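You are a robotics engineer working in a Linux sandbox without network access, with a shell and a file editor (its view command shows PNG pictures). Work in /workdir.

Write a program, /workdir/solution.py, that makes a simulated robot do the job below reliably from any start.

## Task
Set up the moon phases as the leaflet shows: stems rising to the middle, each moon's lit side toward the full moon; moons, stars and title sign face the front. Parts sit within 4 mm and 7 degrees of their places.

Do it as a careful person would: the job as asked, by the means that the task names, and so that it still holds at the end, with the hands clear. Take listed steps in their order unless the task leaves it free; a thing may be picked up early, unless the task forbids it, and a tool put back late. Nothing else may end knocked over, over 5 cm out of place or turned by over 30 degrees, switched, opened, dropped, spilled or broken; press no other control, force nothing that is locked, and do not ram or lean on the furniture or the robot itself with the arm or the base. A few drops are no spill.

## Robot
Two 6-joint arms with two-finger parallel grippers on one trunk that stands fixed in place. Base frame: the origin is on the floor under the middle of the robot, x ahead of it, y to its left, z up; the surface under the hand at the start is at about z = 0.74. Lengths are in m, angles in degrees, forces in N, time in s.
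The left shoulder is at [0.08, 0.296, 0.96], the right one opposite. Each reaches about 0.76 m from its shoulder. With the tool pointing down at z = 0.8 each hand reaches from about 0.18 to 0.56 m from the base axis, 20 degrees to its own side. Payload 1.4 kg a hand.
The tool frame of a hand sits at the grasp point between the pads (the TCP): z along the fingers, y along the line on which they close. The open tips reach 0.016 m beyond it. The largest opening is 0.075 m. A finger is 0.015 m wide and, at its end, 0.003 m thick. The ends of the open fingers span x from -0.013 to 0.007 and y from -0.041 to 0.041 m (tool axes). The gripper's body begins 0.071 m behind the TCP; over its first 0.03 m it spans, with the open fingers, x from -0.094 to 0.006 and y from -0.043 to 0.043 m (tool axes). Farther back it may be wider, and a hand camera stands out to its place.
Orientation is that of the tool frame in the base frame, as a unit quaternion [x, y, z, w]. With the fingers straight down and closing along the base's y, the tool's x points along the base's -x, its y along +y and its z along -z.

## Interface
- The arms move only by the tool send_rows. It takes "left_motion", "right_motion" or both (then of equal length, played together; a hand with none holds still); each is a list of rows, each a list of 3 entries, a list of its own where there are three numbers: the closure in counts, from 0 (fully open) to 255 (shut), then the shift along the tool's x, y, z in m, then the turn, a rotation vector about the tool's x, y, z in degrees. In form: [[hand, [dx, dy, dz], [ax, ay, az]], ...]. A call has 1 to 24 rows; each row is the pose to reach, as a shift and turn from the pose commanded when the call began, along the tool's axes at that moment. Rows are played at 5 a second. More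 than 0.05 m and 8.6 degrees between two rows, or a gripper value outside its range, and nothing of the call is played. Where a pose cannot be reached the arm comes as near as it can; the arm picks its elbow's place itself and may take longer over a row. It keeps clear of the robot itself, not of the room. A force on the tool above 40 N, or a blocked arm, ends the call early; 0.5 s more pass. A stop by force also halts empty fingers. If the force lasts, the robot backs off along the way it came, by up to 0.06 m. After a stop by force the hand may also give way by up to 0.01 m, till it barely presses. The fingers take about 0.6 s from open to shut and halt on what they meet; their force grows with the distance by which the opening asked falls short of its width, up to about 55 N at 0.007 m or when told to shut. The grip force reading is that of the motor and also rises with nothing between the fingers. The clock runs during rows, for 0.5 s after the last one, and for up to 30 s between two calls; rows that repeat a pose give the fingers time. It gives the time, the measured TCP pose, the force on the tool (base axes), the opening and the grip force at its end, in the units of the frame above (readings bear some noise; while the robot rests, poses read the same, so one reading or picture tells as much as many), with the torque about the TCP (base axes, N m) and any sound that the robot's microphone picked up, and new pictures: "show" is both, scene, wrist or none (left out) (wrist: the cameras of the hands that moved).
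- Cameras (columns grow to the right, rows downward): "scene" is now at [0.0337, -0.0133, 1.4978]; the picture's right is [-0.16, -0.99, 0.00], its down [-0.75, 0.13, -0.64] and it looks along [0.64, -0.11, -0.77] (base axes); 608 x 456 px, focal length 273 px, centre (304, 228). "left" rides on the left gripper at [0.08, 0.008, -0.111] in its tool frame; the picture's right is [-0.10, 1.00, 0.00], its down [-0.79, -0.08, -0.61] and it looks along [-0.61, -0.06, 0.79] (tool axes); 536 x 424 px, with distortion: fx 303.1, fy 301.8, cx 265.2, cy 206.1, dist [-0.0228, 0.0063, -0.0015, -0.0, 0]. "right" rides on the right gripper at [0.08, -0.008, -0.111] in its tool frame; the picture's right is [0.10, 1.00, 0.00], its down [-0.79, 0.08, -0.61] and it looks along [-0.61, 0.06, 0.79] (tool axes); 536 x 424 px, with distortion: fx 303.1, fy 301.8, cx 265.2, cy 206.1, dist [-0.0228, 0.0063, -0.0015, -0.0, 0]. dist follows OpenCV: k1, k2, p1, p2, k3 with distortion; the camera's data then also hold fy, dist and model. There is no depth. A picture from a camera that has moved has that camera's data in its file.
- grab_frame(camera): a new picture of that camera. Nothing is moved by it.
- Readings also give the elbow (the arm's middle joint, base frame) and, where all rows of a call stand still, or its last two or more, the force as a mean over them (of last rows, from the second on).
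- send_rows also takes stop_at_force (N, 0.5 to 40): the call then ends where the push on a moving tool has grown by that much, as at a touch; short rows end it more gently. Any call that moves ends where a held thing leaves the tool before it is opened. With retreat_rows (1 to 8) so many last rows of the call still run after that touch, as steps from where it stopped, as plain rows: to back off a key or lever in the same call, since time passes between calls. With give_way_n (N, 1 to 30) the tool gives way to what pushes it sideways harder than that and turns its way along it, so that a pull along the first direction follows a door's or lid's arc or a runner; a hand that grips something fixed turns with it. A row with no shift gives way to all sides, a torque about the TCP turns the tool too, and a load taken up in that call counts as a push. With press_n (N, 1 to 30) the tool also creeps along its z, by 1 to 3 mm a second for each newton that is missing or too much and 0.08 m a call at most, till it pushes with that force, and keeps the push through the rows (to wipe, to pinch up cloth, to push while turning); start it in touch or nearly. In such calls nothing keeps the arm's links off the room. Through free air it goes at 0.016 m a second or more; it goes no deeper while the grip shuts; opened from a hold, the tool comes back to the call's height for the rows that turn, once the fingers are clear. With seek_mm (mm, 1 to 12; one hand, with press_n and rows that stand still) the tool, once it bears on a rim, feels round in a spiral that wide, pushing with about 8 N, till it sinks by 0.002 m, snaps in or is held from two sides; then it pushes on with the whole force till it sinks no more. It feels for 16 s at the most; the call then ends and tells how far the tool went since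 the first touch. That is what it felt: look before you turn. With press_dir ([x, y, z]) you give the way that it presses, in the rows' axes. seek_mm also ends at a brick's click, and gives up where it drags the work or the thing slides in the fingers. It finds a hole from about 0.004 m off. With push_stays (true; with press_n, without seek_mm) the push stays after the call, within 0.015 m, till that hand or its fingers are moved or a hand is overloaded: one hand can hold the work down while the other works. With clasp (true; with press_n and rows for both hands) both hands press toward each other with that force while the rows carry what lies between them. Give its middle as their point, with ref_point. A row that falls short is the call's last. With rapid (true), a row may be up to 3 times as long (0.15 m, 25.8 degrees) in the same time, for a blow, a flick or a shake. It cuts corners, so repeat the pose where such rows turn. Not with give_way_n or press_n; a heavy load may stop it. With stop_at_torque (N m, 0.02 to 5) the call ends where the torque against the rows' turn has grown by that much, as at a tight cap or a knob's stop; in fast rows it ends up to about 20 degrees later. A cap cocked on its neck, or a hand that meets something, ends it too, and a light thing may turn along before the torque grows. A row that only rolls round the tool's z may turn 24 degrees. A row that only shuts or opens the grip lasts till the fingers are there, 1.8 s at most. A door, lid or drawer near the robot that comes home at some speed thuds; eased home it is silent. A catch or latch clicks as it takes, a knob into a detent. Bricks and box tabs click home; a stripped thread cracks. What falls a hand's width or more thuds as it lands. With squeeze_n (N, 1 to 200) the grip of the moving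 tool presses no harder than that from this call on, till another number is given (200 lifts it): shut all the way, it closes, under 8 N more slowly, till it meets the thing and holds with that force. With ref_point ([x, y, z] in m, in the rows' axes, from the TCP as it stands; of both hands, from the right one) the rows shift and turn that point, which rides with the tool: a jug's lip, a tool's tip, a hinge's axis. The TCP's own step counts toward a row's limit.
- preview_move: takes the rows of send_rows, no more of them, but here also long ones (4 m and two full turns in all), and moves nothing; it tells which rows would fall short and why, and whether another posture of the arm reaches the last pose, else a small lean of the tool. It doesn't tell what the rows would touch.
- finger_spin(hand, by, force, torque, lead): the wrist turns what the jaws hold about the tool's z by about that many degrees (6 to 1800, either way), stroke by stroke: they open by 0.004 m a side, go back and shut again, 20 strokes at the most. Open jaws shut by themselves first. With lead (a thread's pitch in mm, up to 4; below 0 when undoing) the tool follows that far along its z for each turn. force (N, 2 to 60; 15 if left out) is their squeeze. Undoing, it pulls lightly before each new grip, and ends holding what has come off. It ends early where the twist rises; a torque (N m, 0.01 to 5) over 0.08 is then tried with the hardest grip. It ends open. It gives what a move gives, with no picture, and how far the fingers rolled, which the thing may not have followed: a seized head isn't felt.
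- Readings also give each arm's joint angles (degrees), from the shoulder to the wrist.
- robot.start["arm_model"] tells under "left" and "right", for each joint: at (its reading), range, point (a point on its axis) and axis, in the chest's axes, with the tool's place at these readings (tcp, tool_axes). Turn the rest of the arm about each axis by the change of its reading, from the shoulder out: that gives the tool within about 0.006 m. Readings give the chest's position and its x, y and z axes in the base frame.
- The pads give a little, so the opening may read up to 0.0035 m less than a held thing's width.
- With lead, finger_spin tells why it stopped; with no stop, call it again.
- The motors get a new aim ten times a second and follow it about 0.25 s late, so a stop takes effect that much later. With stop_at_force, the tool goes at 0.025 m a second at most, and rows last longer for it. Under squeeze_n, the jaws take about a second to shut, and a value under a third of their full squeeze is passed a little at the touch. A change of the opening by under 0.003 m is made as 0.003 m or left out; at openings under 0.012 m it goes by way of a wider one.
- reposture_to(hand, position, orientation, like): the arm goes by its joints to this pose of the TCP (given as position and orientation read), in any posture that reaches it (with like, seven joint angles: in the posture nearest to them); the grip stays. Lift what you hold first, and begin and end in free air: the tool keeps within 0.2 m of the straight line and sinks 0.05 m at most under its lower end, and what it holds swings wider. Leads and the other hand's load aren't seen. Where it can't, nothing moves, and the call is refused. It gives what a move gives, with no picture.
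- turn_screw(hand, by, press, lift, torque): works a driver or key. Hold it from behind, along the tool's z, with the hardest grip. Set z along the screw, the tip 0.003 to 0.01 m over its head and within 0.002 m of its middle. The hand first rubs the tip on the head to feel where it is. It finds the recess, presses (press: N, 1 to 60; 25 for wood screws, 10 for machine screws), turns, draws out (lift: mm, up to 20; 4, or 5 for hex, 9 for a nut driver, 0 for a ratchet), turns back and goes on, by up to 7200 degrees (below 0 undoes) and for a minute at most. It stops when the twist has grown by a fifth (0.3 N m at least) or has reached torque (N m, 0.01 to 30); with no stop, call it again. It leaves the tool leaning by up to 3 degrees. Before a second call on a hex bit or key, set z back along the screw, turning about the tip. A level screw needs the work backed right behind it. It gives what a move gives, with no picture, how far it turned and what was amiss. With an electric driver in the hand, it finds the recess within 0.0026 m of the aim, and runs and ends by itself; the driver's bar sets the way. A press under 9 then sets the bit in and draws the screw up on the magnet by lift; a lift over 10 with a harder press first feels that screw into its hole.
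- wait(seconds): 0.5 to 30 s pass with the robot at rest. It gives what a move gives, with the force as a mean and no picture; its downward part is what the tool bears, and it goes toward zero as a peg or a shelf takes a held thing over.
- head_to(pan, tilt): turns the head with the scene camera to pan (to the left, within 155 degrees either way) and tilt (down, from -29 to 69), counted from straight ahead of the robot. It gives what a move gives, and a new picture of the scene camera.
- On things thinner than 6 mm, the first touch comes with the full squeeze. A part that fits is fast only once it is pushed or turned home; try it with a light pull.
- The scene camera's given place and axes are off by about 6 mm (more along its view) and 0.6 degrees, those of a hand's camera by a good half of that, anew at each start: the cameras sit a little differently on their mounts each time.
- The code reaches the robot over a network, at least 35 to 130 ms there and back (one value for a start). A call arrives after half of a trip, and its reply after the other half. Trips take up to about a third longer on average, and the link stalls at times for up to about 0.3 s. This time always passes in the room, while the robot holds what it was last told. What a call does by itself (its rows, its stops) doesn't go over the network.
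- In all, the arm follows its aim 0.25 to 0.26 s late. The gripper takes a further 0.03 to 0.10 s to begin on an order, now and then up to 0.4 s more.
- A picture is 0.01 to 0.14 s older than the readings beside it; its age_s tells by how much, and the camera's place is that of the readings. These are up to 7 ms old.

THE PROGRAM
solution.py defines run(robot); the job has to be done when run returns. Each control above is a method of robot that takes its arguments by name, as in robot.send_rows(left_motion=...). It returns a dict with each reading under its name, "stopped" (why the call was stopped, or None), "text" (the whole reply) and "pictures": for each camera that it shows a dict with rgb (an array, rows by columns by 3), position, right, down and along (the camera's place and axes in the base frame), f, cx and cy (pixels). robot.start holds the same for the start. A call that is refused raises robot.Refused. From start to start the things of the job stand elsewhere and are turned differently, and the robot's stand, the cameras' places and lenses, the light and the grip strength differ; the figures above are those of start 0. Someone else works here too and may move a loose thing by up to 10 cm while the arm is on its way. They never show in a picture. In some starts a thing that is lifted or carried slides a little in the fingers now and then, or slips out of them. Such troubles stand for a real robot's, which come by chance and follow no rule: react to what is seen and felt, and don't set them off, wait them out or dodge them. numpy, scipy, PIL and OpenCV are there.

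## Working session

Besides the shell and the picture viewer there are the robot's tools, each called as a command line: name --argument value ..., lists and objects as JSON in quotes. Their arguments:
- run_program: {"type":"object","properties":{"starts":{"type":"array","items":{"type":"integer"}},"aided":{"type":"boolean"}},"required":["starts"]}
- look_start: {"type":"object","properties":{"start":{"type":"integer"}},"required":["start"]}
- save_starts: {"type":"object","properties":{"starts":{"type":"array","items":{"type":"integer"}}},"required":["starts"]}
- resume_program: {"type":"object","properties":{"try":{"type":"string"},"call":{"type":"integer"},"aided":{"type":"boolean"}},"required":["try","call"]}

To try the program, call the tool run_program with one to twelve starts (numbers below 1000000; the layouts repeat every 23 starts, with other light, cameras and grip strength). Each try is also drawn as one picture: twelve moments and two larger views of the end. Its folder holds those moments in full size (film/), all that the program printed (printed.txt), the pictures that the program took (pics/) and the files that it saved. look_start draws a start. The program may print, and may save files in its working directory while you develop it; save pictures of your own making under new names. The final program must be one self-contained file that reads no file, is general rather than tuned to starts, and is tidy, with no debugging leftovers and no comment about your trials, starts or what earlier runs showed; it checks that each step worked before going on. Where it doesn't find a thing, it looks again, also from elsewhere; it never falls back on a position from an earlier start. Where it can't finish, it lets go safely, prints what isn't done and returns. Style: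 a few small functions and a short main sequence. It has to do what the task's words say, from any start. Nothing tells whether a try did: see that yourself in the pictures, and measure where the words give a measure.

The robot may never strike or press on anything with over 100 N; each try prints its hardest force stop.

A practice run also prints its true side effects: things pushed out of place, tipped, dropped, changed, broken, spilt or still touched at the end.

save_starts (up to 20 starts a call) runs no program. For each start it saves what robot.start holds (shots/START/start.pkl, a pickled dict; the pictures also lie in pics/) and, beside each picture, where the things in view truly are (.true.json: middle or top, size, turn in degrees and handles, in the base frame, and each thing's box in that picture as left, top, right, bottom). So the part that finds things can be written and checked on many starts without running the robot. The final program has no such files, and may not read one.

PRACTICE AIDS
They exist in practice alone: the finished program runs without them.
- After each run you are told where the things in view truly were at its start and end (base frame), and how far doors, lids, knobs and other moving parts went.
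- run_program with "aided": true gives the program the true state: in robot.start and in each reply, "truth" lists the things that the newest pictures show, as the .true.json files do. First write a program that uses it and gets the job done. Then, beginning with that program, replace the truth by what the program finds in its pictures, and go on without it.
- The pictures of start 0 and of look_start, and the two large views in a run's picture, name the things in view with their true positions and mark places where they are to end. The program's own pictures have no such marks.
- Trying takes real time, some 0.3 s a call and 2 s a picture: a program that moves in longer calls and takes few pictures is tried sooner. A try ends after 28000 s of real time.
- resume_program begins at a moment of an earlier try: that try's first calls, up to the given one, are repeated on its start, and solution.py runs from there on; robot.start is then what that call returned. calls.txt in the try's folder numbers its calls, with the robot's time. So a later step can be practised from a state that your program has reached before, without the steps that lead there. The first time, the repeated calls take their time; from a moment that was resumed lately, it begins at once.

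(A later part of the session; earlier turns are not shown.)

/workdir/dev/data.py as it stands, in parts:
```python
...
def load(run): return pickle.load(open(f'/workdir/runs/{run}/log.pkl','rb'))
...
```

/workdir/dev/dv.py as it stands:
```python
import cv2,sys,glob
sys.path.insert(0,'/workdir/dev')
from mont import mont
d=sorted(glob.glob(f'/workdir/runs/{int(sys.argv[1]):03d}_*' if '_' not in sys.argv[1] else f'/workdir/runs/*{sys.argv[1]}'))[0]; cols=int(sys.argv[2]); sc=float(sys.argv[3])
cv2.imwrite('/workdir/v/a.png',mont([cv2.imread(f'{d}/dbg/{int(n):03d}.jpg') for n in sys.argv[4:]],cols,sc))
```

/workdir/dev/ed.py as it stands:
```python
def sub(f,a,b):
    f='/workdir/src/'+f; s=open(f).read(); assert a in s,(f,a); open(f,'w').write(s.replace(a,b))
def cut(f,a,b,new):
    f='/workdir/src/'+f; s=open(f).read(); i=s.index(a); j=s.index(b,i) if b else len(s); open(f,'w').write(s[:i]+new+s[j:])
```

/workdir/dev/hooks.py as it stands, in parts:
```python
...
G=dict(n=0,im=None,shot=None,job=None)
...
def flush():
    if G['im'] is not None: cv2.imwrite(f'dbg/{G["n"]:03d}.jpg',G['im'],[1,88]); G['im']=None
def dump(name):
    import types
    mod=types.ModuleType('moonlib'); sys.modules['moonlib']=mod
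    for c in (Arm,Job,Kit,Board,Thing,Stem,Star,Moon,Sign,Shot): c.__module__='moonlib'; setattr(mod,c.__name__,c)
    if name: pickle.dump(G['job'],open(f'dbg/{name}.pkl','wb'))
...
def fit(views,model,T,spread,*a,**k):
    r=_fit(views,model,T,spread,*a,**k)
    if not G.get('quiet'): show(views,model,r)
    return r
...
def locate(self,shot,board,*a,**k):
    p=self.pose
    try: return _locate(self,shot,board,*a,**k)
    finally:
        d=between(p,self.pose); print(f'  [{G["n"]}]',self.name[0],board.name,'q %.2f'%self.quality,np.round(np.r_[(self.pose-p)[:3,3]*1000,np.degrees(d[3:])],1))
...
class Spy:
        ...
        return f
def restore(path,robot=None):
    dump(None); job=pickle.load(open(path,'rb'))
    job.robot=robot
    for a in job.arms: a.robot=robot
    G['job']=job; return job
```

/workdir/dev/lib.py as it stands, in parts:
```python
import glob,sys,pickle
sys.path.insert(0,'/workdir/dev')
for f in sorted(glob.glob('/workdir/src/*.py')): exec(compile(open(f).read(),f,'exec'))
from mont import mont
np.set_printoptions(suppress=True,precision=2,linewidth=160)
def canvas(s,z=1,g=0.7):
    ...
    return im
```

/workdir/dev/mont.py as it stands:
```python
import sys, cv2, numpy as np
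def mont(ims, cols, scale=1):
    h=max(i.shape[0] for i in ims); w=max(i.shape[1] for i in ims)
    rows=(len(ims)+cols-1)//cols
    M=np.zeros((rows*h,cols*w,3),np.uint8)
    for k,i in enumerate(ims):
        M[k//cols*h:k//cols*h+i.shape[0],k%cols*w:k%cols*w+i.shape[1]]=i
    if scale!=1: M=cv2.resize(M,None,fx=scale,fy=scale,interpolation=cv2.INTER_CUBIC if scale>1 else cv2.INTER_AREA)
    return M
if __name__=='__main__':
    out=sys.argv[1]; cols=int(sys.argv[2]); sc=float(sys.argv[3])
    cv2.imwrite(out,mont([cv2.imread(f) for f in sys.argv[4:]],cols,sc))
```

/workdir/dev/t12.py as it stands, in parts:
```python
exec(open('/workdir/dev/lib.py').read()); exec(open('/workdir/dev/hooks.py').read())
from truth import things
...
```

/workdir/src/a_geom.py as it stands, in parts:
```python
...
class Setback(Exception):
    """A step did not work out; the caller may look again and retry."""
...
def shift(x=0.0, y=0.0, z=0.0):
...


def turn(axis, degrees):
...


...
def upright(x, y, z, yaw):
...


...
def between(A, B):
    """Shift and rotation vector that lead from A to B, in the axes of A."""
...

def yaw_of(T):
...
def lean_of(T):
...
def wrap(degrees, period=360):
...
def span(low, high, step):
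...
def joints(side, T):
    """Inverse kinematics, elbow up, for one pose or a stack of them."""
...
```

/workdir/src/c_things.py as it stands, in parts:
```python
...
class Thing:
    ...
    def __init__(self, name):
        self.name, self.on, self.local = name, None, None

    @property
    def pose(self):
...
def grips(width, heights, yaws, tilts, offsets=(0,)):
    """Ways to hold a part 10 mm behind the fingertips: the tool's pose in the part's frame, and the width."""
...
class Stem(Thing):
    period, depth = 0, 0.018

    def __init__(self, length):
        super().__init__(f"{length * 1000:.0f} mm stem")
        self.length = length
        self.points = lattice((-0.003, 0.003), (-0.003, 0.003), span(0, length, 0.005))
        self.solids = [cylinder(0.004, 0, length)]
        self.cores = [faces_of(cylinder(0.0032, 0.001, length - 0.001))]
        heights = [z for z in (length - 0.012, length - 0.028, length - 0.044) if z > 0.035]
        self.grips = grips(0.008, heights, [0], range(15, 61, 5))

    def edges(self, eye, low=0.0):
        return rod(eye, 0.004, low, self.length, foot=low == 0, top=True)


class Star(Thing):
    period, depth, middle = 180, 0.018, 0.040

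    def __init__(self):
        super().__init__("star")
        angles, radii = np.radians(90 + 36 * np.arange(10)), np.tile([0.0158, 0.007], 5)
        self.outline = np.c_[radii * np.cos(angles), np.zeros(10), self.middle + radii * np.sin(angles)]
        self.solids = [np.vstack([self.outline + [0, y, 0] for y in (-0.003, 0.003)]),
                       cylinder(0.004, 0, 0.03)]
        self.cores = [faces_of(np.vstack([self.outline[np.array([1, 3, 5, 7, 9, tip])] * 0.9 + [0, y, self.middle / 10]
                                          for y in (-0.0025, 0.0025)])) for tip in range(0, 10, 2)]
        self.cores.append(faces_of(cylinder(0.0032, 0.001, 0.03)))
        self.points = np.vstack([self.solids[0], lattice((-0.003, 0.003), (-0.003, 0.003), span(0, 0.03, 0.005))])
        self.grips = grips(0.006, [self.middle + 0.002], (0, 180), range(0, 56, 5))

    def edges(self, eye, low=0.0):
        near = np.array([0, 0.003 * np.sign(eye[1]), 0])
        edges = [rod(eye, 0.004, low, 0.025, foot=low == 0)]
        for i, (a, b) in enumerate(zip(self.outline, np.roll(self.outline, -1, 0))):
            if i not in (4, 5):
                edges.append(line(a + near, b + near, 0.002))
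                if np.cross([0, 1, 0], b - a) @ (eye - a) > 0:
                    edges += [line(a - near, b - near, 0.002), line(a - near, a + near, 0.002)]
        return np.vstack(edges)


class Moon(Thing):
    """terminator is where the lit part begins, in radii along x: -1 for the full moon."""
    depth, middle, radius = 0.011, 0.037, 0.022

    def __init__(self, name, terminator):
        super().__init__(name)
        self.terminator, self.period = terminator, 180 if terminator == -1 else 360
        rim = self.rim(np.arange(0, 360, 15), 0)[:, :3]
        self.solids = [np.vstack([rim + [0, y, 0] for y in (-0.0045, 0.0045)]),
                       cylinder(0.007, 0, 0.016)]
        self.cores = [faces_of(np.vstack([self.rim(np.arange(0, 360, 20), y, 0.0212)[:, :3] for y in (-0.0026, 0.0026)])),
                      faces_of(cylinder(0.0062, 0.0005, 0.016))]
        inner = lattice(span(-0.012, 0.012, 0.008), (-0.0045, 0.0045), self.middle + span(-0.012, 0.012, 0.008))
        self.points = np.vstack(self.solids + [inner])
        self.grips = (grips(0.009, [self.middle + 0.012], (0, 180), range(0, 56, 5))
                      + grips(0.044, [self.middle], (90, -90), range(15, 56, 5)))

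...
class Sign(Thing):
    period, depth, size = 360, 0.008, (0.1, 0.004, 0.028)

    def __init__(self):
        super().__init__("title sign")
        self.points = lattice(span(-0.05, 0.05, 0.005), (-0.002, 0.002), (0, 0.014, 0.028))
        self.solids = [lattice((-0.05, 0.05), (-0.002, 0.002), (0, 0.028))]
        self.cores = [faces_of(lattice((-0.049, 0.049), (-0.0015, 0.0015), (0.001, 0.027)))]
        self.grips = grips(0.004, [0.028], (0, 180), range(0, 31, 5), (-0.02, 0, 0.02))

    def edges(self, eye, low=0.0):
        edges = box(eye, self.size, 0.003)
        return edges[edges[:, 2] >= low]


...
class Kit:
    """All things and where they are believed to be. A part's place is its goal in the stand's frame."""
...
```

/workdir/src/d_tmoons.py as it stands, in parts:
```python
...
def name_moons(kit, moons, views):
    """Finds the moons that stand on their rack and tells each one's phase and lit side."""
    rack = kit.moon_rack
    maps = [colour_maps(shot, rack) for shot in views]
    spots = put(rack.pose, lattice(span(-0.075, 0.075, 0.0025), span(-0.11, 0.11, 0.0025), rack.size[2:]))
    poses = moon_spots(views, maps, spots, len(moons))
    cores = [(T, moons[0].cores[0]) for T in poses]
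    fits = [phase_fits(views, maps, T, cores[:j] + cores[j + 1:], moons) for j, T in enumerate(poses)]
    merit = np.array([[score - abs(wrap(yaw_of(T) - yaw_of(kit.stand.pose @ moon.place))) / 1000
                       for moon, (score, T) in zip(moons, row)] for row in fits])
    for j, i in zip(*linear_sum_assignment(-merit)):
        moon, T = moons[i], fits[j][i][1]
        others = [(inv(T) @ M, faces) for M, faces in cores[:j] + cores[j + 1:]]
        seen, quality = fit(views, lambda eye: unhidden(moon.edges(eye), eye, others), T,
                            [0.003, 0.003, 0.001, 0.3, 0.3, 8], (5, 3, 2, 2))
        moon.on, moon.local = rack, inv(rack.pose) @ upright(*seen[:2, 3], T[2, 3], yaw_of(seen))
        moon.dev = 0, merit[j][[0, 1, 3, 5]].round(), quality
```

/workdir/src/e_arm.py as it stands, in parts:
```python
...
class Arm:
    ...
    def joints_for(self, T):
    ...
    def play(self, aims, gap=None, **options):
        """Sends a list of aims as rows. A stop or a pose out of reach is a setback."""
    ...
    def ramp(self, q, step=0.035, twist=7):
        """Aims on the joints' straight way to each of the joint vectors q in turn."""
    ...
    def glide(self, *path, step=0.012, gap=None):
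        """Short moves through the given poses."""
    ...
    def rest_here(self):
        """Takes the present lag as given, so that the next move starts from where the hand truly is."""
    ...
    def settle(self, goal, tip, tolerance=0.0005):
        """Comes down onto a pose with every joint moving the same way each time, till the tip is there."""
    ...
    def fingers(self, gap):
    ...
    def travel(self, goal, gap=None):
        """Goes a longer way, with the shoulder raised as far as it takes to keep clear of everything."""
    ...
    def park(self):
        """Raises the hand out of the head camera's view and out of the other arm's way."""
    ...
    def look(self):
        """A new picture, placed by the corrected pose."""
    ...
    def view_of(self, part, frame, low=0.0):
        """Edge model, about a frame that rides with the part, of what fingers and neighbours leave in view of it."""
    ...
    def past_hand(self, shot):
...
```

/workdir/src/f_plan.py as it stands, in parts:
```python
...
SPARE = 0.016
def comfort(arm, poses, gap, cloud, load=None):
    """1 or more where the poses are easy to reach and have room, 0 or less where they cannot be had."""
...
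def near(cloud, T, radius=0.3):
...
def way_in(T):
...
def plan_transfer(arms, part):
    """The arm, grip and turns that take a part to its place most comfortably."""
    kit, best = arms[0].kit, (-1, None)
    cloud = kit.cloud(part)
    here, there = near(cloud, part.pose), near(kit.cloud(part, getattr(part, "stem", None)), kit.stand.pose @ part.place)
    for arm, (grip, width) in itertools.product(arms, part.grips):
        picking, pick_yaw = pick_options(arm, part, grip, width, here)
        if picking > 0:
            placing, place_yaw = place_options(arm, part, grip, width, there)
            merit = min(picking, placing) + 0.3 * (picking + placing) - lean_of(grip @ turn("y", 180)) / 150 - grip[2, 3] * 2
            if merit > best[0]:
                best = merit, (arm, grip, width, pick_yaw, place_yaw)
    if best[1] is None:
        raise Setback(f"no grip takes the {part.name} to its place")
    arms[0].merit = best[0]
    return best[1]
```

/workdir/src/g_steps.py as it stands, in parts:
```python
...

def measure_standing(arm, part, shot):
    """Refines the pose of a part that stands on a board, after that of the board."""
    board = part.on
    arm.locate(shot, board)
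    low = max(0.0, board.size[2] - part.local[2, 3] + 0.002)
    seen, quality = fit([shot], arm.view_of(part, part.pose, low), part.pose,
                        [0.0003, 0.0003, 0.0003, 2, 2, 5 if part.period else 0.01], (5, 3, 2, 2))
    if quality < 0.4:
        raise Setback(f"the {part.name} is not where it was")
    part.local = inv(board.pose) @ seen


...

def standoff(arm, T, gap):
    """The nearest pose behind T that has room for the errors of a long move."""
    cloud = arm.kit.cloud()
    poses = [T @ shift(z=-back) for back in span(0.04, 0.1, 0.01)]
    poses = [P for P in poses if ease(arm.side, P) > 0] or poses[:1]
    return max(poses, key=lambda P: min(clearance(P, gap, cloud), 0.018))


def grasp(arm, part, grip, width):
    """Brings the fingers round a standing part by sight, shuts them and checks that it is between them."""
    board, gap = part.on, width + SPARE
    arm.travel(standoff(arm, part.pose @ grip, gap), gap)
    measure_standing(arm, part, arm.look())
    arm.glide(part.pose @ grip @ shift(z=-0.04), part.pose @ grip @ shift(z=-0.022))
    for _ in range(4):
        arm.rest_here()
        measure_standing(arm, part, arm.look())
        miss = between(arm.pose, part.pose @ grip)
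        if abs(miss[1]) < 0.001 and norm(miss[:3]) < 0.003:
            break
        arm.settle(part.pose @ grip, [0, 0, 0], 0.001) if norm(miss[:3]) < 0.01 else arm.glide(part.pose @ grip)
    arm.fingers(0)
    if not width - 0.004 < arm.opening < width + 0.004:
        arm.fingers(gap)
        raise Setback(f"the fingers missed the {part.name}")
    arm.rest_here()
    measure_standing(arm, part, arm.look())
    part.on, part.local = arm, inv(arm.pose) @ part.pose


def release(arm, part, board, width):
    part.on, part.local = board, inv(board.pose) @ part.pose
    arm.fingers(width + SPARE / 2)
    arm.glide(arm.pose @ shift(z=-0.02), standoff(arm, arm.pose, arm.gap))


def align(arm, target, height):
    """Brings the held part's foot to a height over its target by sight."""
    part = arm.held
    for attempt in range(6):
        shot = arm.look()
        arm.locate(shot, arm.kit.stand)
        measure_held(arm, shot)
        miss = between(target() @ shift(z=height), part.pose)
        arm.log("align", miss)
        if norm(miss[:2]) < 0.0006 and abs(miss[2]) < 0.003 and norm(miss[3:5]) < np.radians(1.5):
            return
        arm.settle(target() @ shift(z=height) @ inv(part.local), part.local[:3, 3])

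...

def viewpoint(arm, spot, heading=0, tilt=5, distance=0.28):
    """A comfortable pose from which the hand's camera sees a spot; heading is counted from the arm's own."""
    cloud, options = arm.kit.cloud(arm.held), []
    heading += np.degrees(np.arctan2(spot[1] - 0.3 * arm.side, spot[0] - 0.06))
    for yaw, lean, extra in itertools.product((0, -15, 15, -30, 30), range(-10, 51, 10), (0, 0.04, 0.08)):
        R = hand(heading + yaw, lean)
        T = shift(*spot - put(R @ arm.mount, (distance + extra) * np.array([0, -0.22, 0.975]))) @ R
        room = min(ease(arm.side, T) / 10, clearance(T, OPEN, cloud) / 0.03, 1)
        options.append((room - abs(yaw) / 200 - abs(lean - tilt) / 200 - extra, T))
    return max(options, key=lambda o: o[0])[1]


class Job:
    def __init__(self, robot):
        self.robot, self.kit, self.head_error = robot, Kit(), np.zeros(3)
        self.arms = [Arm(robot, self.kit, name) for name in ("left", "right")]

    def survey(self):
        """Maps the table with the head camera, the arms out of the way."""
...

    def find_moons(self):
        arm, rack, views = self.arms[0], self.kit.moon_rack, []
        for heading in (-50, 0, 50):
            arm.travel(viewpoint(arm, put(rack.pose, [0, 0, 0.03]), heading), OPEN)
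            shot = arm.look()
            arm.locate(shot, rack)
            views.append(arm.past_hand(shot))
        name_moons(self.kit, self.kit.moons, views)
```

```bash
cd /workdir; cat > /tmp/e.py <<'EOF'
import sys; sys.path.insert(0,'/workdir/dev')
from ed import *
sub('d_tmoons.py','''
        moon.dev = 0, merit[j][[0, 1, 3, 5]].round(), quality''','')
sub('c_things.py','''    period, depth = 0, 0.018
''','''    period, depth, play = 0, 0.018, [0.0003, 0.0003, 0.0003, 2, 2, 0.01]
''')
sub('c_things.py','''    period, depth, middle = 180, 0.018, 0.040
''','''    period, depth, middle, play = 180, 0.018, 0.040, [0.0003, 0.0003, 0.0003, 2, 2, 5]
''')
sub('c_things.py','''    depth, middle, radius = 0.011, 0.037, 0.022
''','''    depth, middle, radius, play = 0.011, 0.037, 0.022, [0.0015, 0.0015, 0.0003, 1, 1, 5]
''')
sub('c_things.py','''    period, depth, size = 360, 0.008, (0.1, 0.004, 0.028)
''','''    period, depth, size, play = 360, 0.008, (0.1, 0.004, 0.028), [0.001, 0.0005, 0.0003, 3, 0.2, 0.5]
''')
sub('c_things.py','grips(0.009, [self.middle + 0.012], (0, 180), range(0, 56, 5))','grips(0.009, [self.middle + 0.01, self.middle + 0.017], (0, 180), range(0, 56, 5))')
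sub('c_things.py','''        self.name, self.on, self.local = name, None, None
''','''        self.name, self.on, self.local, self.stem = name, None, None, None
''')
sub('f_plan.py','getattr(part, "stem", None)','part.stem')
open('/workdir/src/f_plan.py','a').write('''

def plan_twist(arms, part, angle):
    """The arm, grip and swing that turn a part in its seat by the angle, or as far toward it as can be."""
    cloud, best = near(arms[0].kit.cloud(part, part.stem), part.pose), (-9, None)
    for arm, (grip, width) in itertools.product(arms, part.grips):
        start = min(comfort(arm, way_in(part.pose @ grip), width + SPARE, cloud), 1)
        for total in (angle, angle - part.period * np.sign(angle)):
            score = start
            for swing in span(0, total, 10)[1:]:
                if score > 0:
                    score = min(score, comfort(arm, way_in(part.pose @ turn("z", swing) @ grip), width + SPARE / 2, cloud))
                left = abs(wrap(angle - swing, part.period))
                merit = score - 0.4 * (left > 1) - left / 90 - abs(swing) / 900 - lean_of(grip @ turn("y", 180)) / 150 - 5 * width
                if score > 0 and left < 0.9 * abs(angle) and merit > best[0]:
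                    best = merit, (arm, grip, width, swing)
    if best[1] is None:
        raise Setback(f"no grip turns the {part.name} to the front")
    arms[0].merit = best[0]
    return best[1]
''')
cut('g_steps.py','def measure_standing','def standoff','''def measure_standing(arm, part, shot, play=None):
    """Refines the pose of a part that stands on a board."""
    board = part.on
    low = max(0.0, board.size[2] - part.local[2, 3] + 0.002)
    seen, quality = fit([shot], arm.view_of(part, part.pose, low), part.pose, play or part.play, (5, 3, 2, 2))
    if quality < 0.4:
        raise Setback(f"the {part.name} is not where it was")
    part.local = inv(board.pose) @ seen


def look_at(arm, part, play=None):
    shot = arm.look()
    arm.locate(shot, part.on)
    measure_standing(arm, part, shot, play)


def measure_held(arm, shot, low=0.0):
    """Refines the pose of the held part, which can only have slid or turned between the pads."""
    part = arm.held
    pads = arm.pose @ shift(z=0.006)
    to_part = inv(pads) @ part.pose
    seen, quality = fit([shot], arm.view_of(part, pads, low), pads, [0.0003, 0.001, 0.0003, 1.5, 0.5, 1.5], (5, 3, 2, 2))
    if quality < 0.4:
        raise Setback(f"the {part.name} is not as it was in the hand")
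    part.local = inv(arm.pose) @ seen @ to_part


''')
cut('g_steps.py','def grasp','def viewpoint','''def grasp(arm, part, grip, width):
    """Brings the fingers round a standing part by sight, shuts them and checks that it is between them."""
    gap = width + SPARE
    arm.other.park()
    arm.travel(standoff(arm, part.pose @ grip, gap), gap)
    look_at(arm, part)
    arm.glide(part.pose @ grip @ shift(z=-0.04), part.pose @ grip @ shift(z=-0.025))
    for _ in range(4):
        arm.rest_here()
        look_at(arm, part)
        miss = between(arm.pose, part.pose @ grip)
        arm.log("grasp", miss)
        if abs(miss[1]) < 0.001 and norm(miss[:3]) < 0.003:
            break
        if norm(miss[:3]) < 0.01:
            arm.settle(part.pose @ grip, [0, 0, 0], 0.001)
        else:
            arm.glide(part.pose @ grip)
    arm.fingers(0)
    print("   opening", arm.opening)
    if not width - 0.0065 < arm.opening < width + 0.004:
        arm.fingers(gap)
        raise Setback(f"the fingers missed the {part.name}")
    arm.rest_here()
    look_at(arm, part)
    part.on, part.local = arm, inv(arm.pose) @ part.pose
    arm.log("in hand", between(inv(grip), part.local))


def release(arm, part, width):
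    """Lets go of a part that sits in the stand, draws back and looks how it stands."""
    stand = arm.kit.stand
    local = inv(stand.pose) @ part.pose
    part.on, part.local = stand, upright(*part.place[:3, 3], yaw_of(local))
    arm.fingers(width + SPARE / 2)
    arm.glide(arm.pose @ shift(z=-0.025), standoff(arm, arm.pose, arm.gap))
    look_at(arm, part, [*part.play[:2], 0.002, *part.play[3:]])
    arm.log("stands", between(part.place, part.local))


def entrance(kit, part, yaw):
    """The pose of a part that is about to enter its hole, or to slip over its stem."""
    T = kit.stand.pose @ part.place @ upright(0, 0, part.depth, yaw)
    if part.stem:
        T[:3, 3] = put(part.stem.pose, [0, 0, part.stem.length])
    return T


def align(arm, part, yaw, offset):
    """Brings the held part's foot to an offset from its entrance by sight."""
    for _ in range(6):
        shot = arm.look()
        arm.locate(shot, arm.kit.stand)
        if part.stem:
            measure_standing(arm, part.stem, shot)
        measure_held(arm, shot)
        goal = entrance(arm.kit, part, yaw) @ shift(*offset)
        miss = between(goal, part.pose)
        arm.log("align", miss)
        if norm(miss[:2]) < 0.0007 and abs(miss[2]) < 0.0025 and norm(miss[3:]) < np.radians(1.5):
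            return
        arm.settle(goal @ inv(part.local), part.local[:3, 3])


def sink(arm, part, mouth):
    """Lowers the held part into its seat, circling gently where it catches; tells whether it went in."""
    def sunk():
        return mouth[2, 3] - part.pose[2, 3]
    start, first, lowered, radius = arm.aim, sunk(), 0, 0
    while radius < 0.007:
        before, target = sunk(), min(max(sunk(), 0) + 0.008, part.depth + 0.003) - first
        rows = [shift(radius * np.cos(a), radius * np.sin(a), -z) @ start
                for a, z in zip(np.linspace(0, 2 * np.pi, 8), np.linspace(lowered, target, 8))]
        arm.play((rows if radius else rows[1::2]) + [shift(z=-target) @ start])
        arm.log(f"sink {radius}", between(mouth, part.pose))
        lowered = target
        if sunk() > part.depth - 0.003:
            return True
        if sunk() < max(before, 0) + 0.003:
            radius += 0.002
    return sunk() > 0.6 * part.depth


def insert(arm, part, yaw):
    arm.travel(entrance(arm.kit, part, yaw) @ shift(z=0.022) @ inv(part.local))
    for dx, dy in ((0, 0), (0, 0), (1, 0), (-1, 0), (0, 1), (0, -1)):
        align(arm, part, yaw, (0.0015 * dx, 0.0015 * dy, 0.004))
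        if sink(arm, part, entrance(arm.kit, part, yaw)):
            return
        arm.glide(shift(z=0.025) @ arm.pose)
    raise Setback(f"the {part.name} does not go in")


def transfer(arms, part):
    arm, grip, width, pick_yaw, place_yaw = plan_transfer(arms, part)
    print(part.name, arm.name, width, "tilt", round(lean_of(grip @ turn("y", 180))), grip[:3, 3], pick_yaw, place_yaw, arms[0].merit)
    part.local = part.local @ turn("z", pick_yaw)
    grasp(arm, part, grip, width)
    arm.glide(shift(z=0.035) @ arm.pose, step=0.006)
    insert(arm, part, place_yaw)
    release(arm, part, width)


def off_front(part):
    return wrap(yaw_of(part.place) - yaw_of(part.local), part.period) if part.period else 0


def twist(arms, part):
    """Turns a part in its seat, in as many strokes as it takes, till it faces the front."""
    for _ in range(6):
        if abs(off_front(part)) < 3:
            return
        angle = off_front(part)
        arm, grip, width, swing = plan_twist(arms, part, angle)
        print(" twist", part.name, arm.name, width, "tilt", round(lean_of(grip @ turn("y", 180))), grip[:3, 3], angle, swing, arms[0].merit)
        stand = arm.kit.stand
        end = yaw_of(stand.pose @ part.place) - angle + swing
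        grasp(arm, part, grip, width)
        seat = put(stand.pose @ part.place, [0, 0, -0.003])
        for _ in range(3):
            now = yaw_of(part.pose)
            swing += wrap(end - now - swing)
            arm.log(f"swing {swing:.1f}", between(stand.pose @ part.place, part.pose))
            if abs(swing) < 1:
                break
            arm.glide(*[upright(*seat, now + a) @ inv(part.local) for a in span(0, swing, 8)[1:]])
            arm.lag[[0, 4, 5]] = (joints(arm.side, arm.read) - joints(arm.side, arm.aim))[[0, 4, 5]]
            arm.locate(arm.look(), stand)
            swing = 0
        release(arm, part, width)
    raise Setback(f"the {part.name} does not turn to the front")


''')
cut('g_steps.py','    def find_moons',None,'''    def find_moons(self):
        arm, rack, views = self.arms[0], self.kit.moon_rack, []
        for heading, tilt in ((-45, 20), (0, 30), (45, 20)):
            arm.travel(viewpoint(arm, put(rack.pose, [0, 0, 0.035]), heading, tilt), OPEN)
            shot = arm.look()
            arm.locate(shot, rack)
            views.append(arm.past_hand(shot))
        name_moons(self.kit, self.kit.moons, views)
''')
sub('g_steps.py','''for name in ("left", "right")]
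''','''for name in ("left", "right")]
        self.arms[0].other, self.arms[1].other = self.arms[::-1]
''')
EOF
python /tmp/e.py
python - <<'EOF'
s=open('/workdir/dev/hooks.py').read()
i=s.index('def restore')
s=s[:i]+'''def restore(path,robot=None):
    dump(None); job=pickle.load(open(path,'rb')); old=job.kit; kit=job.kit=Kit()
    job.robot=robot
    A,B=old.boards+old.parts,kit.boards+kit.parts
    for a,b in zip(A,B): b.local=a.local; b.on=B[A.index(a.on)] if a.on in A else a.on
    kit.leaflet.__dict__.update(old.leaflet.__dict__)
    for a in job.arms: a.robot=robot; a.kit=kit
    job.arms[0].other,job.arms[1].other=job.arms[::-1]
    G['job']=job; return job
'''
open('/workdir/dev/hooks.py','w').write(s)
EOF
cat > solution.py <<'EOF'
exec(open('/workdir/dev/lib.py').read()); exec(open('/workdir/dev/hooks.py').read())
def run(robot):
    job=restore('/workdir/runs/011_start2/dbg/stems.pkl',Spy(robot)); kit=job.kit
    try:
        for m in kit.moons: m.on=m.local=None
        job.find_moons()
        for p in kit.moons+kit.stars: transfer(job.arms,p); twist(job.arms,p); dump(f'c{G["calls"]}')
        for a in job.arms: a.park()
        print('calls',G['calls'])
    finally: flush(); dump('end')
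EOF
tail -2 runs/011_start2/calls.txt; cat > /tmp/t.py <<'EOF'
exec(open('/workdir/dev/lib.py').read()); exec(open('/workdir/dev/hooks.py').read())
import time
job=restore('/workdir/runs/011_start2/dbg/stems.pkl'); kit=job.kit
pegs=[(-.035,.03,0),(.045,.03,180),(-.035,-.09,0),(.045,-.09,180),(-.02,.09,180),(-.045,-.03,0),(.035,-.03,0)]
for m,(x,y,a) in zip(kit.moons,pegs): m.local=upright(x,y,0.014,a)
for part in kit.moons+kit.stars:
    t0=time.time(); arm,grip,width,py,yaw=plan_transfer(job.arms,part)
    print(part.name,part.place[0,3],arm.name,width,'tilt',round(lean_of(grip@turn('y',180))),grip[2,3].round(3),yaw,'%.2f'%job.arms[0].merit,round(time.time()-t0,1))
    part.on,part.local=kit.stand,part.place@turn('z',yaw)
    while abs(off_front(part))>3:
        t0=time.time(); arm,grip,width,swing=plan_twist(job.arms,part,off_front(part)); part.local=part.local@turn('z',swing)
        print('   twist',arm.name,width,'tilt',round(lean_of(grip@turn('y',180))),grip[2,3].round(3),swing,'%.2f'%job.arms[0].merit,round(time.time()-t0,1))
EOF
cd /tmp; python /tmp/t.py
```

```text
319 467.1 s send_rows
320 471.1 s send_rows
full moon 0.0 left 0.044 tilt 40 0.042 0 1.56 0.4
gibbous moon 0.05 left 0.009 tilt 40 0.059 70 0.91 0.4
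   twist right 0.009 tilt 5 0.053 -70.0 -0.12 0.5
gibbous moon -0.05 left 0.044 tilt 25 0.042 -70 1.13 0.5
   twist right 0.009 tilt 30 0.059 70.0 0.32 0.5
half moon 0.1 right 0.009 tilt 45 0.051 0 1.34 0.4
half moon -0.1 left 0.009 tilt 20 0.053 0 1.48 1.0
crescent moon 0.15 left 0.009 tilt 55 0.05 70 0.49 0.2
   twist right 0.009 tilt 0 0.06 -70.0 0.85 0.6
crescent moon -0.15 left 0.009 tilt 15 0.06 0 1.54 1.3
star -0.195 right 0.006 tilt 50 0.046 90 -0.69 0.1
   twist left 0.006 tilt 55 0.045 -90.0 -0.20 0.1
star 0.195 right 0.006 tilt 35 0.047 -180 1.37 0.3
```

resume_program --try "011_start2" --call 320 --aided true

```text
start 2: the program crashed; ended at 558 s after 53 calls; force stops 0; side effects: none; picture: runs/015_start2/film.png
truly, at the start (base frame, m): slate stand middle [0.472, -0.044, 0.753], turned -90.0 degrees; shortest stem middle [0.377, -0.386, 0.769], turned 95.0 degrees; crescent moon middle [0.409, 0.252, 0.783], turned -98.0 degrees; short stem middle [0.436, -0.326, 0.78], turned 95.0 degrees; half moon middle [0.535, 0.29, 0.783], turned 82.0 degrees; tall stem middle [0.511, -0.429, 0.791], turned 95.0 degrees; gibbous moon middle [0.359, 0.329, 0.783], turned -98.0 degrees; tallest stem middle [0.506, -0.374, 0.802], turned 95.0 degrees; full moon middle [0.478, 0.313, 0.783], turned -98.0 degrees; tall stem middle [0.446, -0.435, 0.791], turned 95.0 degrees; gibbous moon middle [0.467, 0.234, 0.783], turned 82.0 degrees; short stem middle [0.501, -0.32, 0.78], turned 95.0 degrees; half moon middle [0.348, 0.25, 0.783], turned 82.0 degrees; shortest stem middle [0.372, -0.332, 0.769], turned 95.0 degrees; crescent moon middle [0.42, 0.331, 0.783], turned -98.0 degrees; star pin middle [0.382, -0.441, 0.772], turned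 -85.0 degrees
truly, at the end (base frame, m): slate stand middle [0.472, -0.044, 0.753], turned -90.0 degrees; shortest stem middle [0.481, -0.194, 0.773], turned 109.0 degrees; short stem middle [0.482, -0.144, 0.784], turned 121.0 degrees; tall stem middle [0.482, 0.006, 0.795], turned 119.0 degrees; tallest stem middle [0.482, -0.044, 0.806], turned 131.0 degrees; full moon middle [0.559, 0.003, 0.746], turned -158.0 degrees; tall stem middle [0.482, -0.095, 0.795], turned 140.0 degrees; short stem middle [0.483, 0.056, 0.784], turned 130.0 degrees; shortest stem middle [0.483, 0.106, 0.773], turned 137.0 degrees; star pin middle [0.381, -0.441, 0.772], turned -85.0 degrees; star pin middle [0.441, -0.38, 0.772], turned -85.0 degrees; title sign middle [0.35, -0.09, 0.76], turned -66.0 degrees; slotted block middle [0.35, -0.09, 0.747], turned -66.0 degrees; leaflet middle [0.722, -0.069, 0.873], turned -81.0 degrees; stem rack middle [0.444, -0.38, 0.749], turned -85.0 degrees; moon rack middle [0.443, 0.283, 0.752], turned -98.0 degrees
-0.5]
  [2] l moon rack q 0.59 [ 0.1 -0.9 -0.4 -0.1 -0.1  0.2]
  [3] l moon rack q 0.77 [ 0.5  1.1  1.2  0.3 -0.2 -0. ]
full moon left 0.044 tilt 40 [-0.   -0.    0.04] 0 0 1.557305166237351
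  [4] l moon rack q 0.76 [-1.1 -2.2 -0.9  0.3  0.4 -0.3]
  [5] l moon rack q 0.68 [ 0.3  1.  -0.1 -0.1  0.  -0.1]
  [5] l grasp [-0.8  0.2 25.2  1.2 -0.5  1.5]
  [6] l moon rack q 0.67 [-0.5  0.1 -0.2 -0.3 -0.1  0. ]
  [6] l grasp [-1.3 -0.6  0.8  1.  -0.   0.8]
   opening 0.0432
  [7] l moon rack q 0.65 [-0.1 -0.6  0.   0.1  0.1 -0. ]
  [7] l in hand [-0.3 -0.1  0.   0.2 -0.3 -1. ]
  [8] l stand q 0.95 [-6.8 -6.1 -1.4  0.5  0.4  1.8]
  [8] l align [ 9.  -7.  19.4 -0.5 -1.1 -2.2]
  [9] l stand q 0.95 [ 0.1  1.  -0.1  0.3 -0.2  0.1]
  [9] l align [-0.2  1.1  4.9  0.6 -0.5 -0.3]
  [10] l stand q 0.96 [-0.6  0.3 -0.4 -0.  -0.3  0.1]
  [10] l align [-0.6 -2.7 -1.1  0.6 -0.2  0.2]
  [11] l stand q 0.99 [ 0.5 -0.  -0.1  0.2  0.1  0. ]
  [11] l align [ 0.4 -1.8  1.4 -0.1 -0.2  0.3]
  [12] l stand q 0.98 [-0.3 -0.3 -0.  -0.  -0.   0. ]
  [12] l align [ 0.4 -0.7  1.4  0.1 -0.1 -0.1]
  [13] l stand q 0.97 [ 0.1  0.2  0.2 -0.  -0.1 -0.1]
  [13] l align [ 0.   0.2  1.3  0.1 -0.1  0.3]
  [13] l sink 0 [ 3.7  5.1 -0.4  1.5 -0.6  0.6]
  [13] l sink 0.002 [ 3.9  5.  -0.2  1.8 -0.9  0.6]
  [13] l sink 0.004 [ 3.9  5.9 -0.3  2.1 -1.   0.7]
  [13] l sink 0.006 [  1.3   0.3 -11.9   0.4   0.2   0.3]
  [14] l stand q 0.77 [-0.5 -1.9  0.2 -0.3  0.1  0.1]
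Traceback (most recent call last):
  File "solution.py", line 7, in run
    for p in kit.moons+kit.stars: transfer(job.arms,p); twist(job.arms,p); dump(f'c{G["calls"]}')
                                  ~~~~~~~~^^^^^^^^^^^^
  File "/workdir/src/g_steps.py", line 140, in transfer
    release(arm, part, width)
    ~~~~~~~^^^^^^^^^^^^^^^^^^
  File "/workdir/src/g_steps.py", line 76, in release
    look_at(arm, part, [*part.play[:2], 0.002, *part.play[3:]])
    ~~~~~~~^^^^^^^^^^^^^^^^^^^^^^^^^^^^^^^^^^^^^^^^^^^^^^^^^^^^
  File "/workdir/src/g_steps.py", line 18, in look_at
    measure_standing(arm, part, shot, play)
    ~~~~~~~~~~~~~~~~^^^^^^^^^^^^^^^^^^^^^^^
  File "/workdir/src/g_steps.py", line 11, in measure_standing
    raise Setback(f"the {part.name} is not where it was")
<run_path>.Setback: the full moon is not where it was
```

```bash
cd /workdir; python dev/dv.py 15 2 0.8 7 8 13 14
```

```text
(no output)
```

View /workdir/v/a.png

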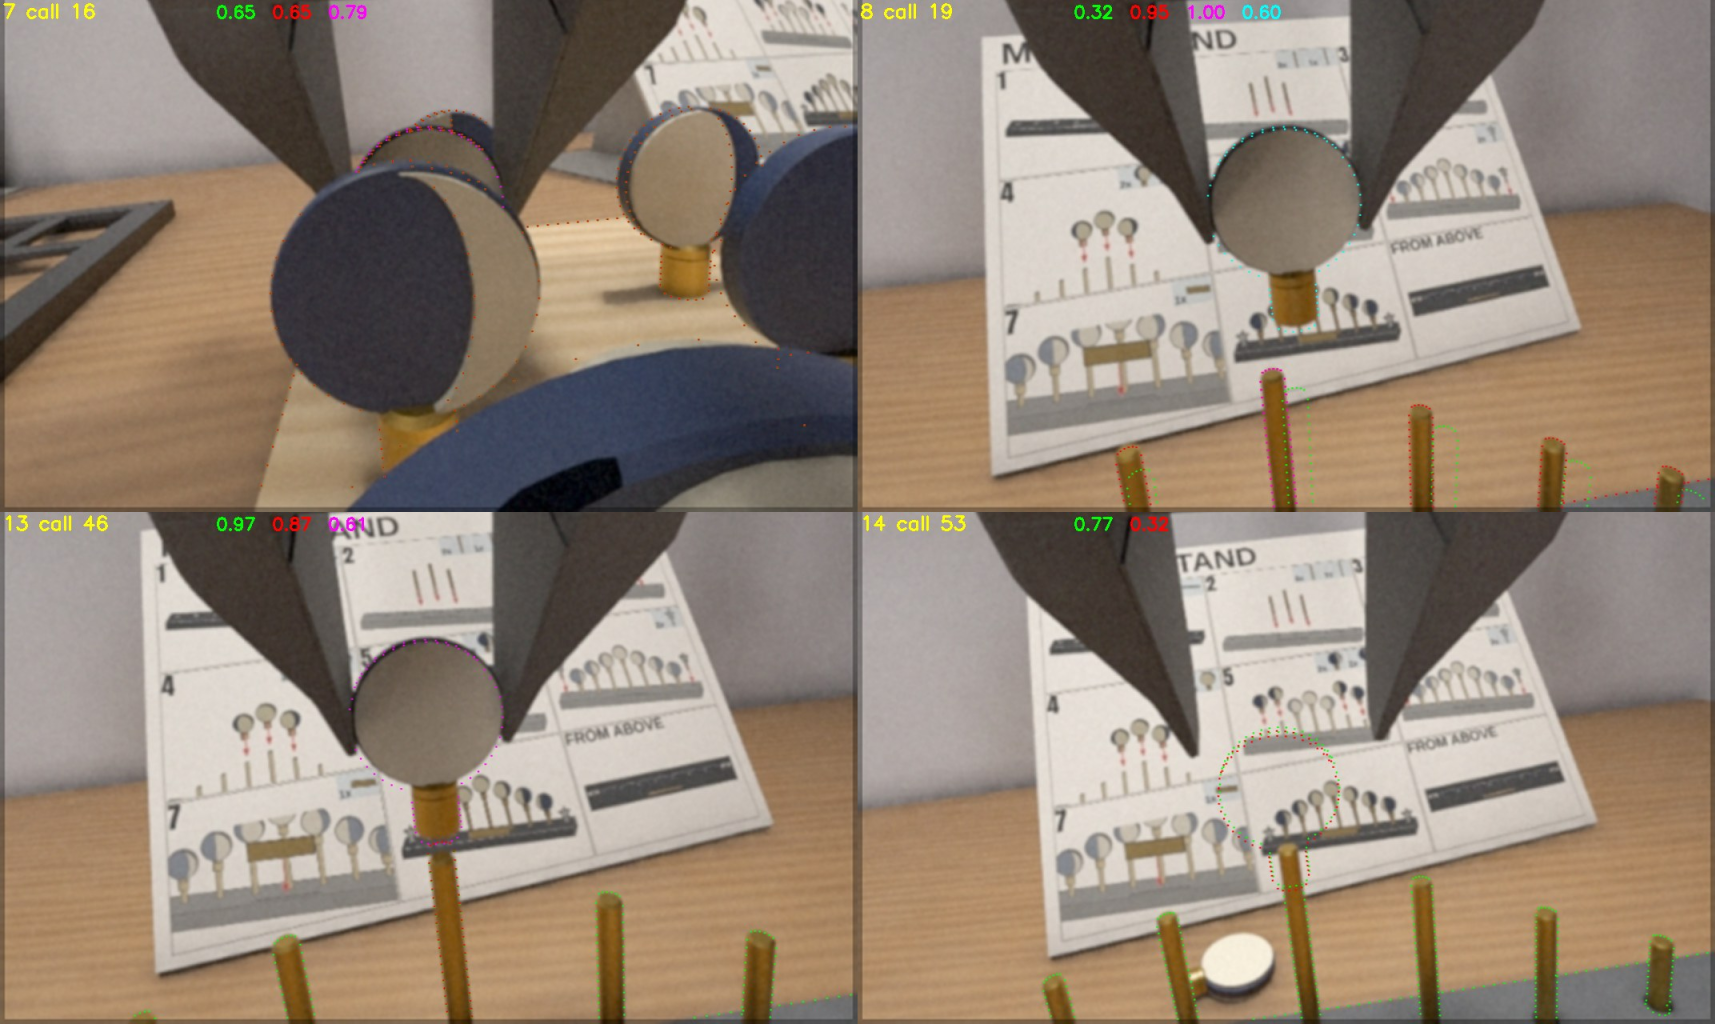

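```bash
cd /workdir; sed -n 335,343p runs/015_start2/calls.txt; cat > solution.py <<'EOF'
exec(open('/workdir/dev/lib.py').read()); exec(open('/workdir/dev/hooks.py').read())
def run(robot):
    job=restore('/workdir/runs/015_start2/dbg/008.pkl',Spy(robot)); kit=job.kit; arm=job.arms[0]; part=arm.held
    rng=np.random.default_rng(0); base=shift(z=0.01)@arm.pose; tip=part.local[:3,3]; print(joints(1,base))
    def trial(name,amp,shares):
        print(name,amp,shares); M=[]
        for k in range(4):
            goal=shift(*rng.uniform(-0.003,0.003,3))@base
            for t in range(3):
                q=arm.joints_for(goal); rise=arm.joints_for(shift(z=0.008)@goal)-q
                back=rise+np.r_[amp[0],np.array(amp[1:4])*np.sign(rise[1:4]),amp[4:]]
                arm.play(arm.ramp([q+back*s for s in shares])); arm.rest_here()
                miss=(put(arm.pose,tip)-put(goal,tip))*1000; M.append(miss)
                if k<2: print('   ',miss.round(1),(joints(1,arm.pose)-joints(1,goal)).round(2),arm.lag.round(2))
        M=np.array(M).reshape(4,3,3)[1:]; print('  rms xy',np.sqrt((M[...,:2]**2).sum(2).mean(0)),'z',np.sqrt((M[...,2]**2).mean(0)))
        return rise
    print(trial('old',[0.6,.5,.5,.5,.9,.9],(1,1,0.6,0.3,0,0)))
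    trial('big',[1.2,1.5,1.5,1.5,1.8,1.8],(1,1,1,0.7,0.45,0.25,0.1,0,0))
    trial('bigfast',[1.2,1.5,1.5,1.5,1.8,1.8],(1,1,1,0.5,0,0,0))
    flush()
EOF
```

```text
335 497.5 s send_rows
336 497.6 s grab_frame
337 500.0 s send_rows
338 504.1 s send_rows
339 504.2 s grab_frame
340 506.5 s send_rows
341 508.3 s send_rows
342 510.1 s send_rows
343 511.9 s send_rows
```

resume_program --try "015_start2" --call 339 --aided true

```text
start 2: the program ran to its end; ended at 580 s after 36 calls; force stops 0; side effects: moon is still touched; picture: runs/016_start2/film.png
truly, at the start (base frame, m): slate stand middle [0.472, -0.044, 0.753], turned -90.0 degrees; shortest stem middle [0.377, -0.386, 0.769], turned 95.0 degrees; crescent moon middle [0.409, 0.252, 0.783], turned -98.0 degrees; short stem middle [0.436, -0.326, 0.78], turned 95.0 degrees; half moon middle [0.535, 0.29, 0.783], turned 82.0 degrees; tall stem middle [0.511, -0.429, 0.791], turned 95.0 degrees; gibbous moon middle [0.359, 0.329, 0.783], turned -98.0 degrees; tallest stem middle [0.506, -0.374, 0.802], turned 95.0 degrees; full moon middle [0.478, 0.313, 0.783], turned -98.0 degrees; tall stem middle [0.446, -0.435, 0.791], turned 95.0 degrees; gibbous moon middle [0.467, 0.234, 0.783], turned 82.0 degrees; short stem middle [0.501, -0.32, 0.78], turned 95.0 degrees; half moon middle [0.348, 0.25, 0.783], turned 82.0 degrees; shortest stem middle [0.372, -0.332, 0.769], turned 95.0 degrees; crescent moon middle [0.42, 0.331, 0.783], turned -98.0 degrees; star pin middle [0.382, -0.441, 0.772], turned -85.0 degrees
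truly, at the end (base frame, m): slate stand middle [0.472, -0.044, 0.753], turned -90.0 degrees; shortest stem middle [0.481, -0.194, 0.773], turned 109.0 degrees; short stem middle [0.482, -0.144, 0.784], turned 121.0 degrees; tall stem middle [0.482, 0.006, 0.795], turned 119.0 degrees; tallest stem middle [0.482, -0.044, 0.806], turned 131.0 degrees; full moon middle [0.479, -0.053, 0.924], turned -89.0 degrees; tall stem middle [0.482, -0.095, 0.795], turned 140.0 degrees; short stem middle [0.483, 0.056, 0.784], turned 130.0 degrees; star pin middle [0.381, -0.441, 0.772], turned -85.0 degrees; star pin middle [0.441, -0.38, 0.772], turned -85.0 degrees; title sign middle [0.35, -0.09, 0.76], turned -66.0 degrees; slotted block middle [0.35, -0.09, 0.747], turned -66.0 degrees; leaflet middle [0.722, -0.069, 0.873], turned -81.0 degrees; stem rack middle [0.444, -0.38, 0.749], turned -85.0 degrees; moon rack middle [0.443, 0.283, 0.752], turned -98.0 degrees
[-44.85  43.39  58.5   47.55 -26.61 -37.02]
old [0.6, 0.5, 0.5, 0.5, 0.9, 0.9] (1, 1, 0.6, 0.3, 0, 0)
    [ 0.7  1.  -1.1] [ 0.19  0.77 -1.31  1.05  0.26  0.36] [ 0.19  0.71 -1.18  0.98  0.27  0.36]
    [-0.5  1.4 -2.5] [ 0.04 -0.08  0.64 -0.34 -0.08  0.01] [ 0.23  0.65 -0.58  0.67  0.19  0.37]
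    [-0.9 -2.1  2.9] [-0.23 -0.04 -0.53  0.46 -0.14 -0.52] [ 0.    0.59 -1.09  1.12  0.05 -0.16]
    [-0.7  1.1 -3.6] [ 0.07  0.14  0.42 -0.22  0.22  0.42] [ 0.08  0.75 -0.69  0.9   0.27  0.26]
    [0.5 0.3 0.5] [ 0.02 -0.31  0.53 -0.51 -0.1  -0.  ] [ 0.1   0.46 -0.2   0.42  0.17  0.26]
    [ 0.7 -0.4  3.5] [ 0.12 -0.08 -0.61  0.44  0.28 -0.02] [ 0.22  0.34 -0.76  0.83  0.45  0.24]
  rms xy [0.81 0.81 1.1 ] z [2.36 1.5  2.61]
[ 0.    0.01 -1.83  1.82  0.    0.  ]
big [1.2, 1.5, 1.5, 1.5, 1.8, 1.8] (1, 1, 1, 0.7, 0.45, 0.25, 0.1, 0, 0)
    [-1.6 -0.3 -2.6] [-0.09  0.2   0.09  0.13  0.1  -0.21] [ 0.19  0.91 -0.6   1.    0.49  0.21]
    [1.1 0.  1. ] [ 0.05 -0.16  0.17 -0.33 -0.05  0.14] [ 0.24  0.75 -0.44  0.68  0.43  0.35]
    [ 1.3 -0.1  4.4] [ 0.09  0.12 -1.14  0.8   0.01  0.01] [ 0.33  0.82 -1.48  1.43  0.44  0.37]
    [-0.4  0.3 -2.1] [-0.09 -0.19  0.85 -0.65 -0.25 -0.14] [ 0.24  0.67 -0.7   0.82  0.19  0.22]
    [-0.8  0.5 -2.3] [ 0.04 -0.07  0.54 -0.3   0.16 -0.05] [ 0.28  0.62 -0.19  0.53  0.34  0.17]
    [ 1.  -0.7  1.9] [ 0.06  0.01 -0.38  0.07  0.17  0.2 ] [ 0.35  0.61 -0.53  0.58  0.51  0.38]
  rms xy [0.72 1.3  1.31] z [1.54 1.36 1.15]
bigfast [1.2, 1.5, 1.5, 1.5, 1.8, 1.8] (1, 1, 1, 0.5, 0, 0, 0)
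    [1.4 0.5 0.9] [ 0.08 -0.06  0.01 -0.17 -0.15  0.05] [ 0.32  0.67 -0.45  0.71  0.22  0.26]
    [-0.4  0.2 -1. ] [-0.05 -0.05  0.29 -0.2  -0.04  0.2 ] [ 0.27  0.63 -0.19  0.52  0.18  0.46]
    [ 0.5 -0.1 -1.1] [ 0.17 -0.15  0.5  -0.52  0.38 -0.02] [0.45 0.5  0.28 0.01 0.56 0.44]
    [-0.2 -0.1  3.7] [-0.05 -0.06 -0.68  0.66 -0.05  0.11] [ 0.4   0.4  -0.35  0.65  0.5   0.55]
    [-0.4 -1.2 -2.8] [-0.13  0.69 -0.7   0.44 -0.07 -0.21] [ 0.27  1.07 -0.99  1.06  0.44  0.33]
    [0.2 0.2 1.3] [ 0.03 -0.74  1.17 -0.95 -0.04 -0.09] [0.3  0.37 0.08 0.16 0.39 0.25]
  rms xy [0.91 1.66 1.22] z [2.21 2.52 2.33]
```

```bash
cd /workdir; cat > solution.py <<'EOF'
exec(open('/workdir/dev/lib.py').read()); exec(open('/workdir/dev/hooks.py').read())
def run(robot):
    job=restore('/workdir/runs/015_start2/dbg/008.pkl',Spy(robot)); kit=job.kit; arm=job.arms[0]; part=arm.held
    base=shift(z=0.02)@arm.aim; tip=part.local[:3,3]
    def rep(tag): print(tag,((put(arm.read,tip)-put(base,tip))*1000).round(1),(joints(1,arm.read)-joints(1,arm.aim)).round(2),np.array(G['o']['left_joint angles'])[[1,3,4]],G['o']['left_ft_force'])
    def cyc(goal):
        q=joints(1,goal); rise=joints(1,shift(z=0.008)@goal)-q
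        back=rise+np.r_[.6,.5*np.sign(rise[1:4]),.9,.9]
        arm.play(arm.ramp([q+back*s for s in (1,1,0.6,0.3,0,0)]))
    for k in range(5):
        cyc(base); rep('same'); 
        if k>2: arm.play([arm.aim]*5); rep(' rest')
    for k in range(1,6): cyc(shift(z=-0.001*k)@base); rep(f'cyc -{k}')
    for k in range(6,16): arm.play([shift(z=-0.001*k)@base]); rep(f'step -{k}')
    print(G['o']['text'])
    flush()
EOF
```

```text
(no output)
```

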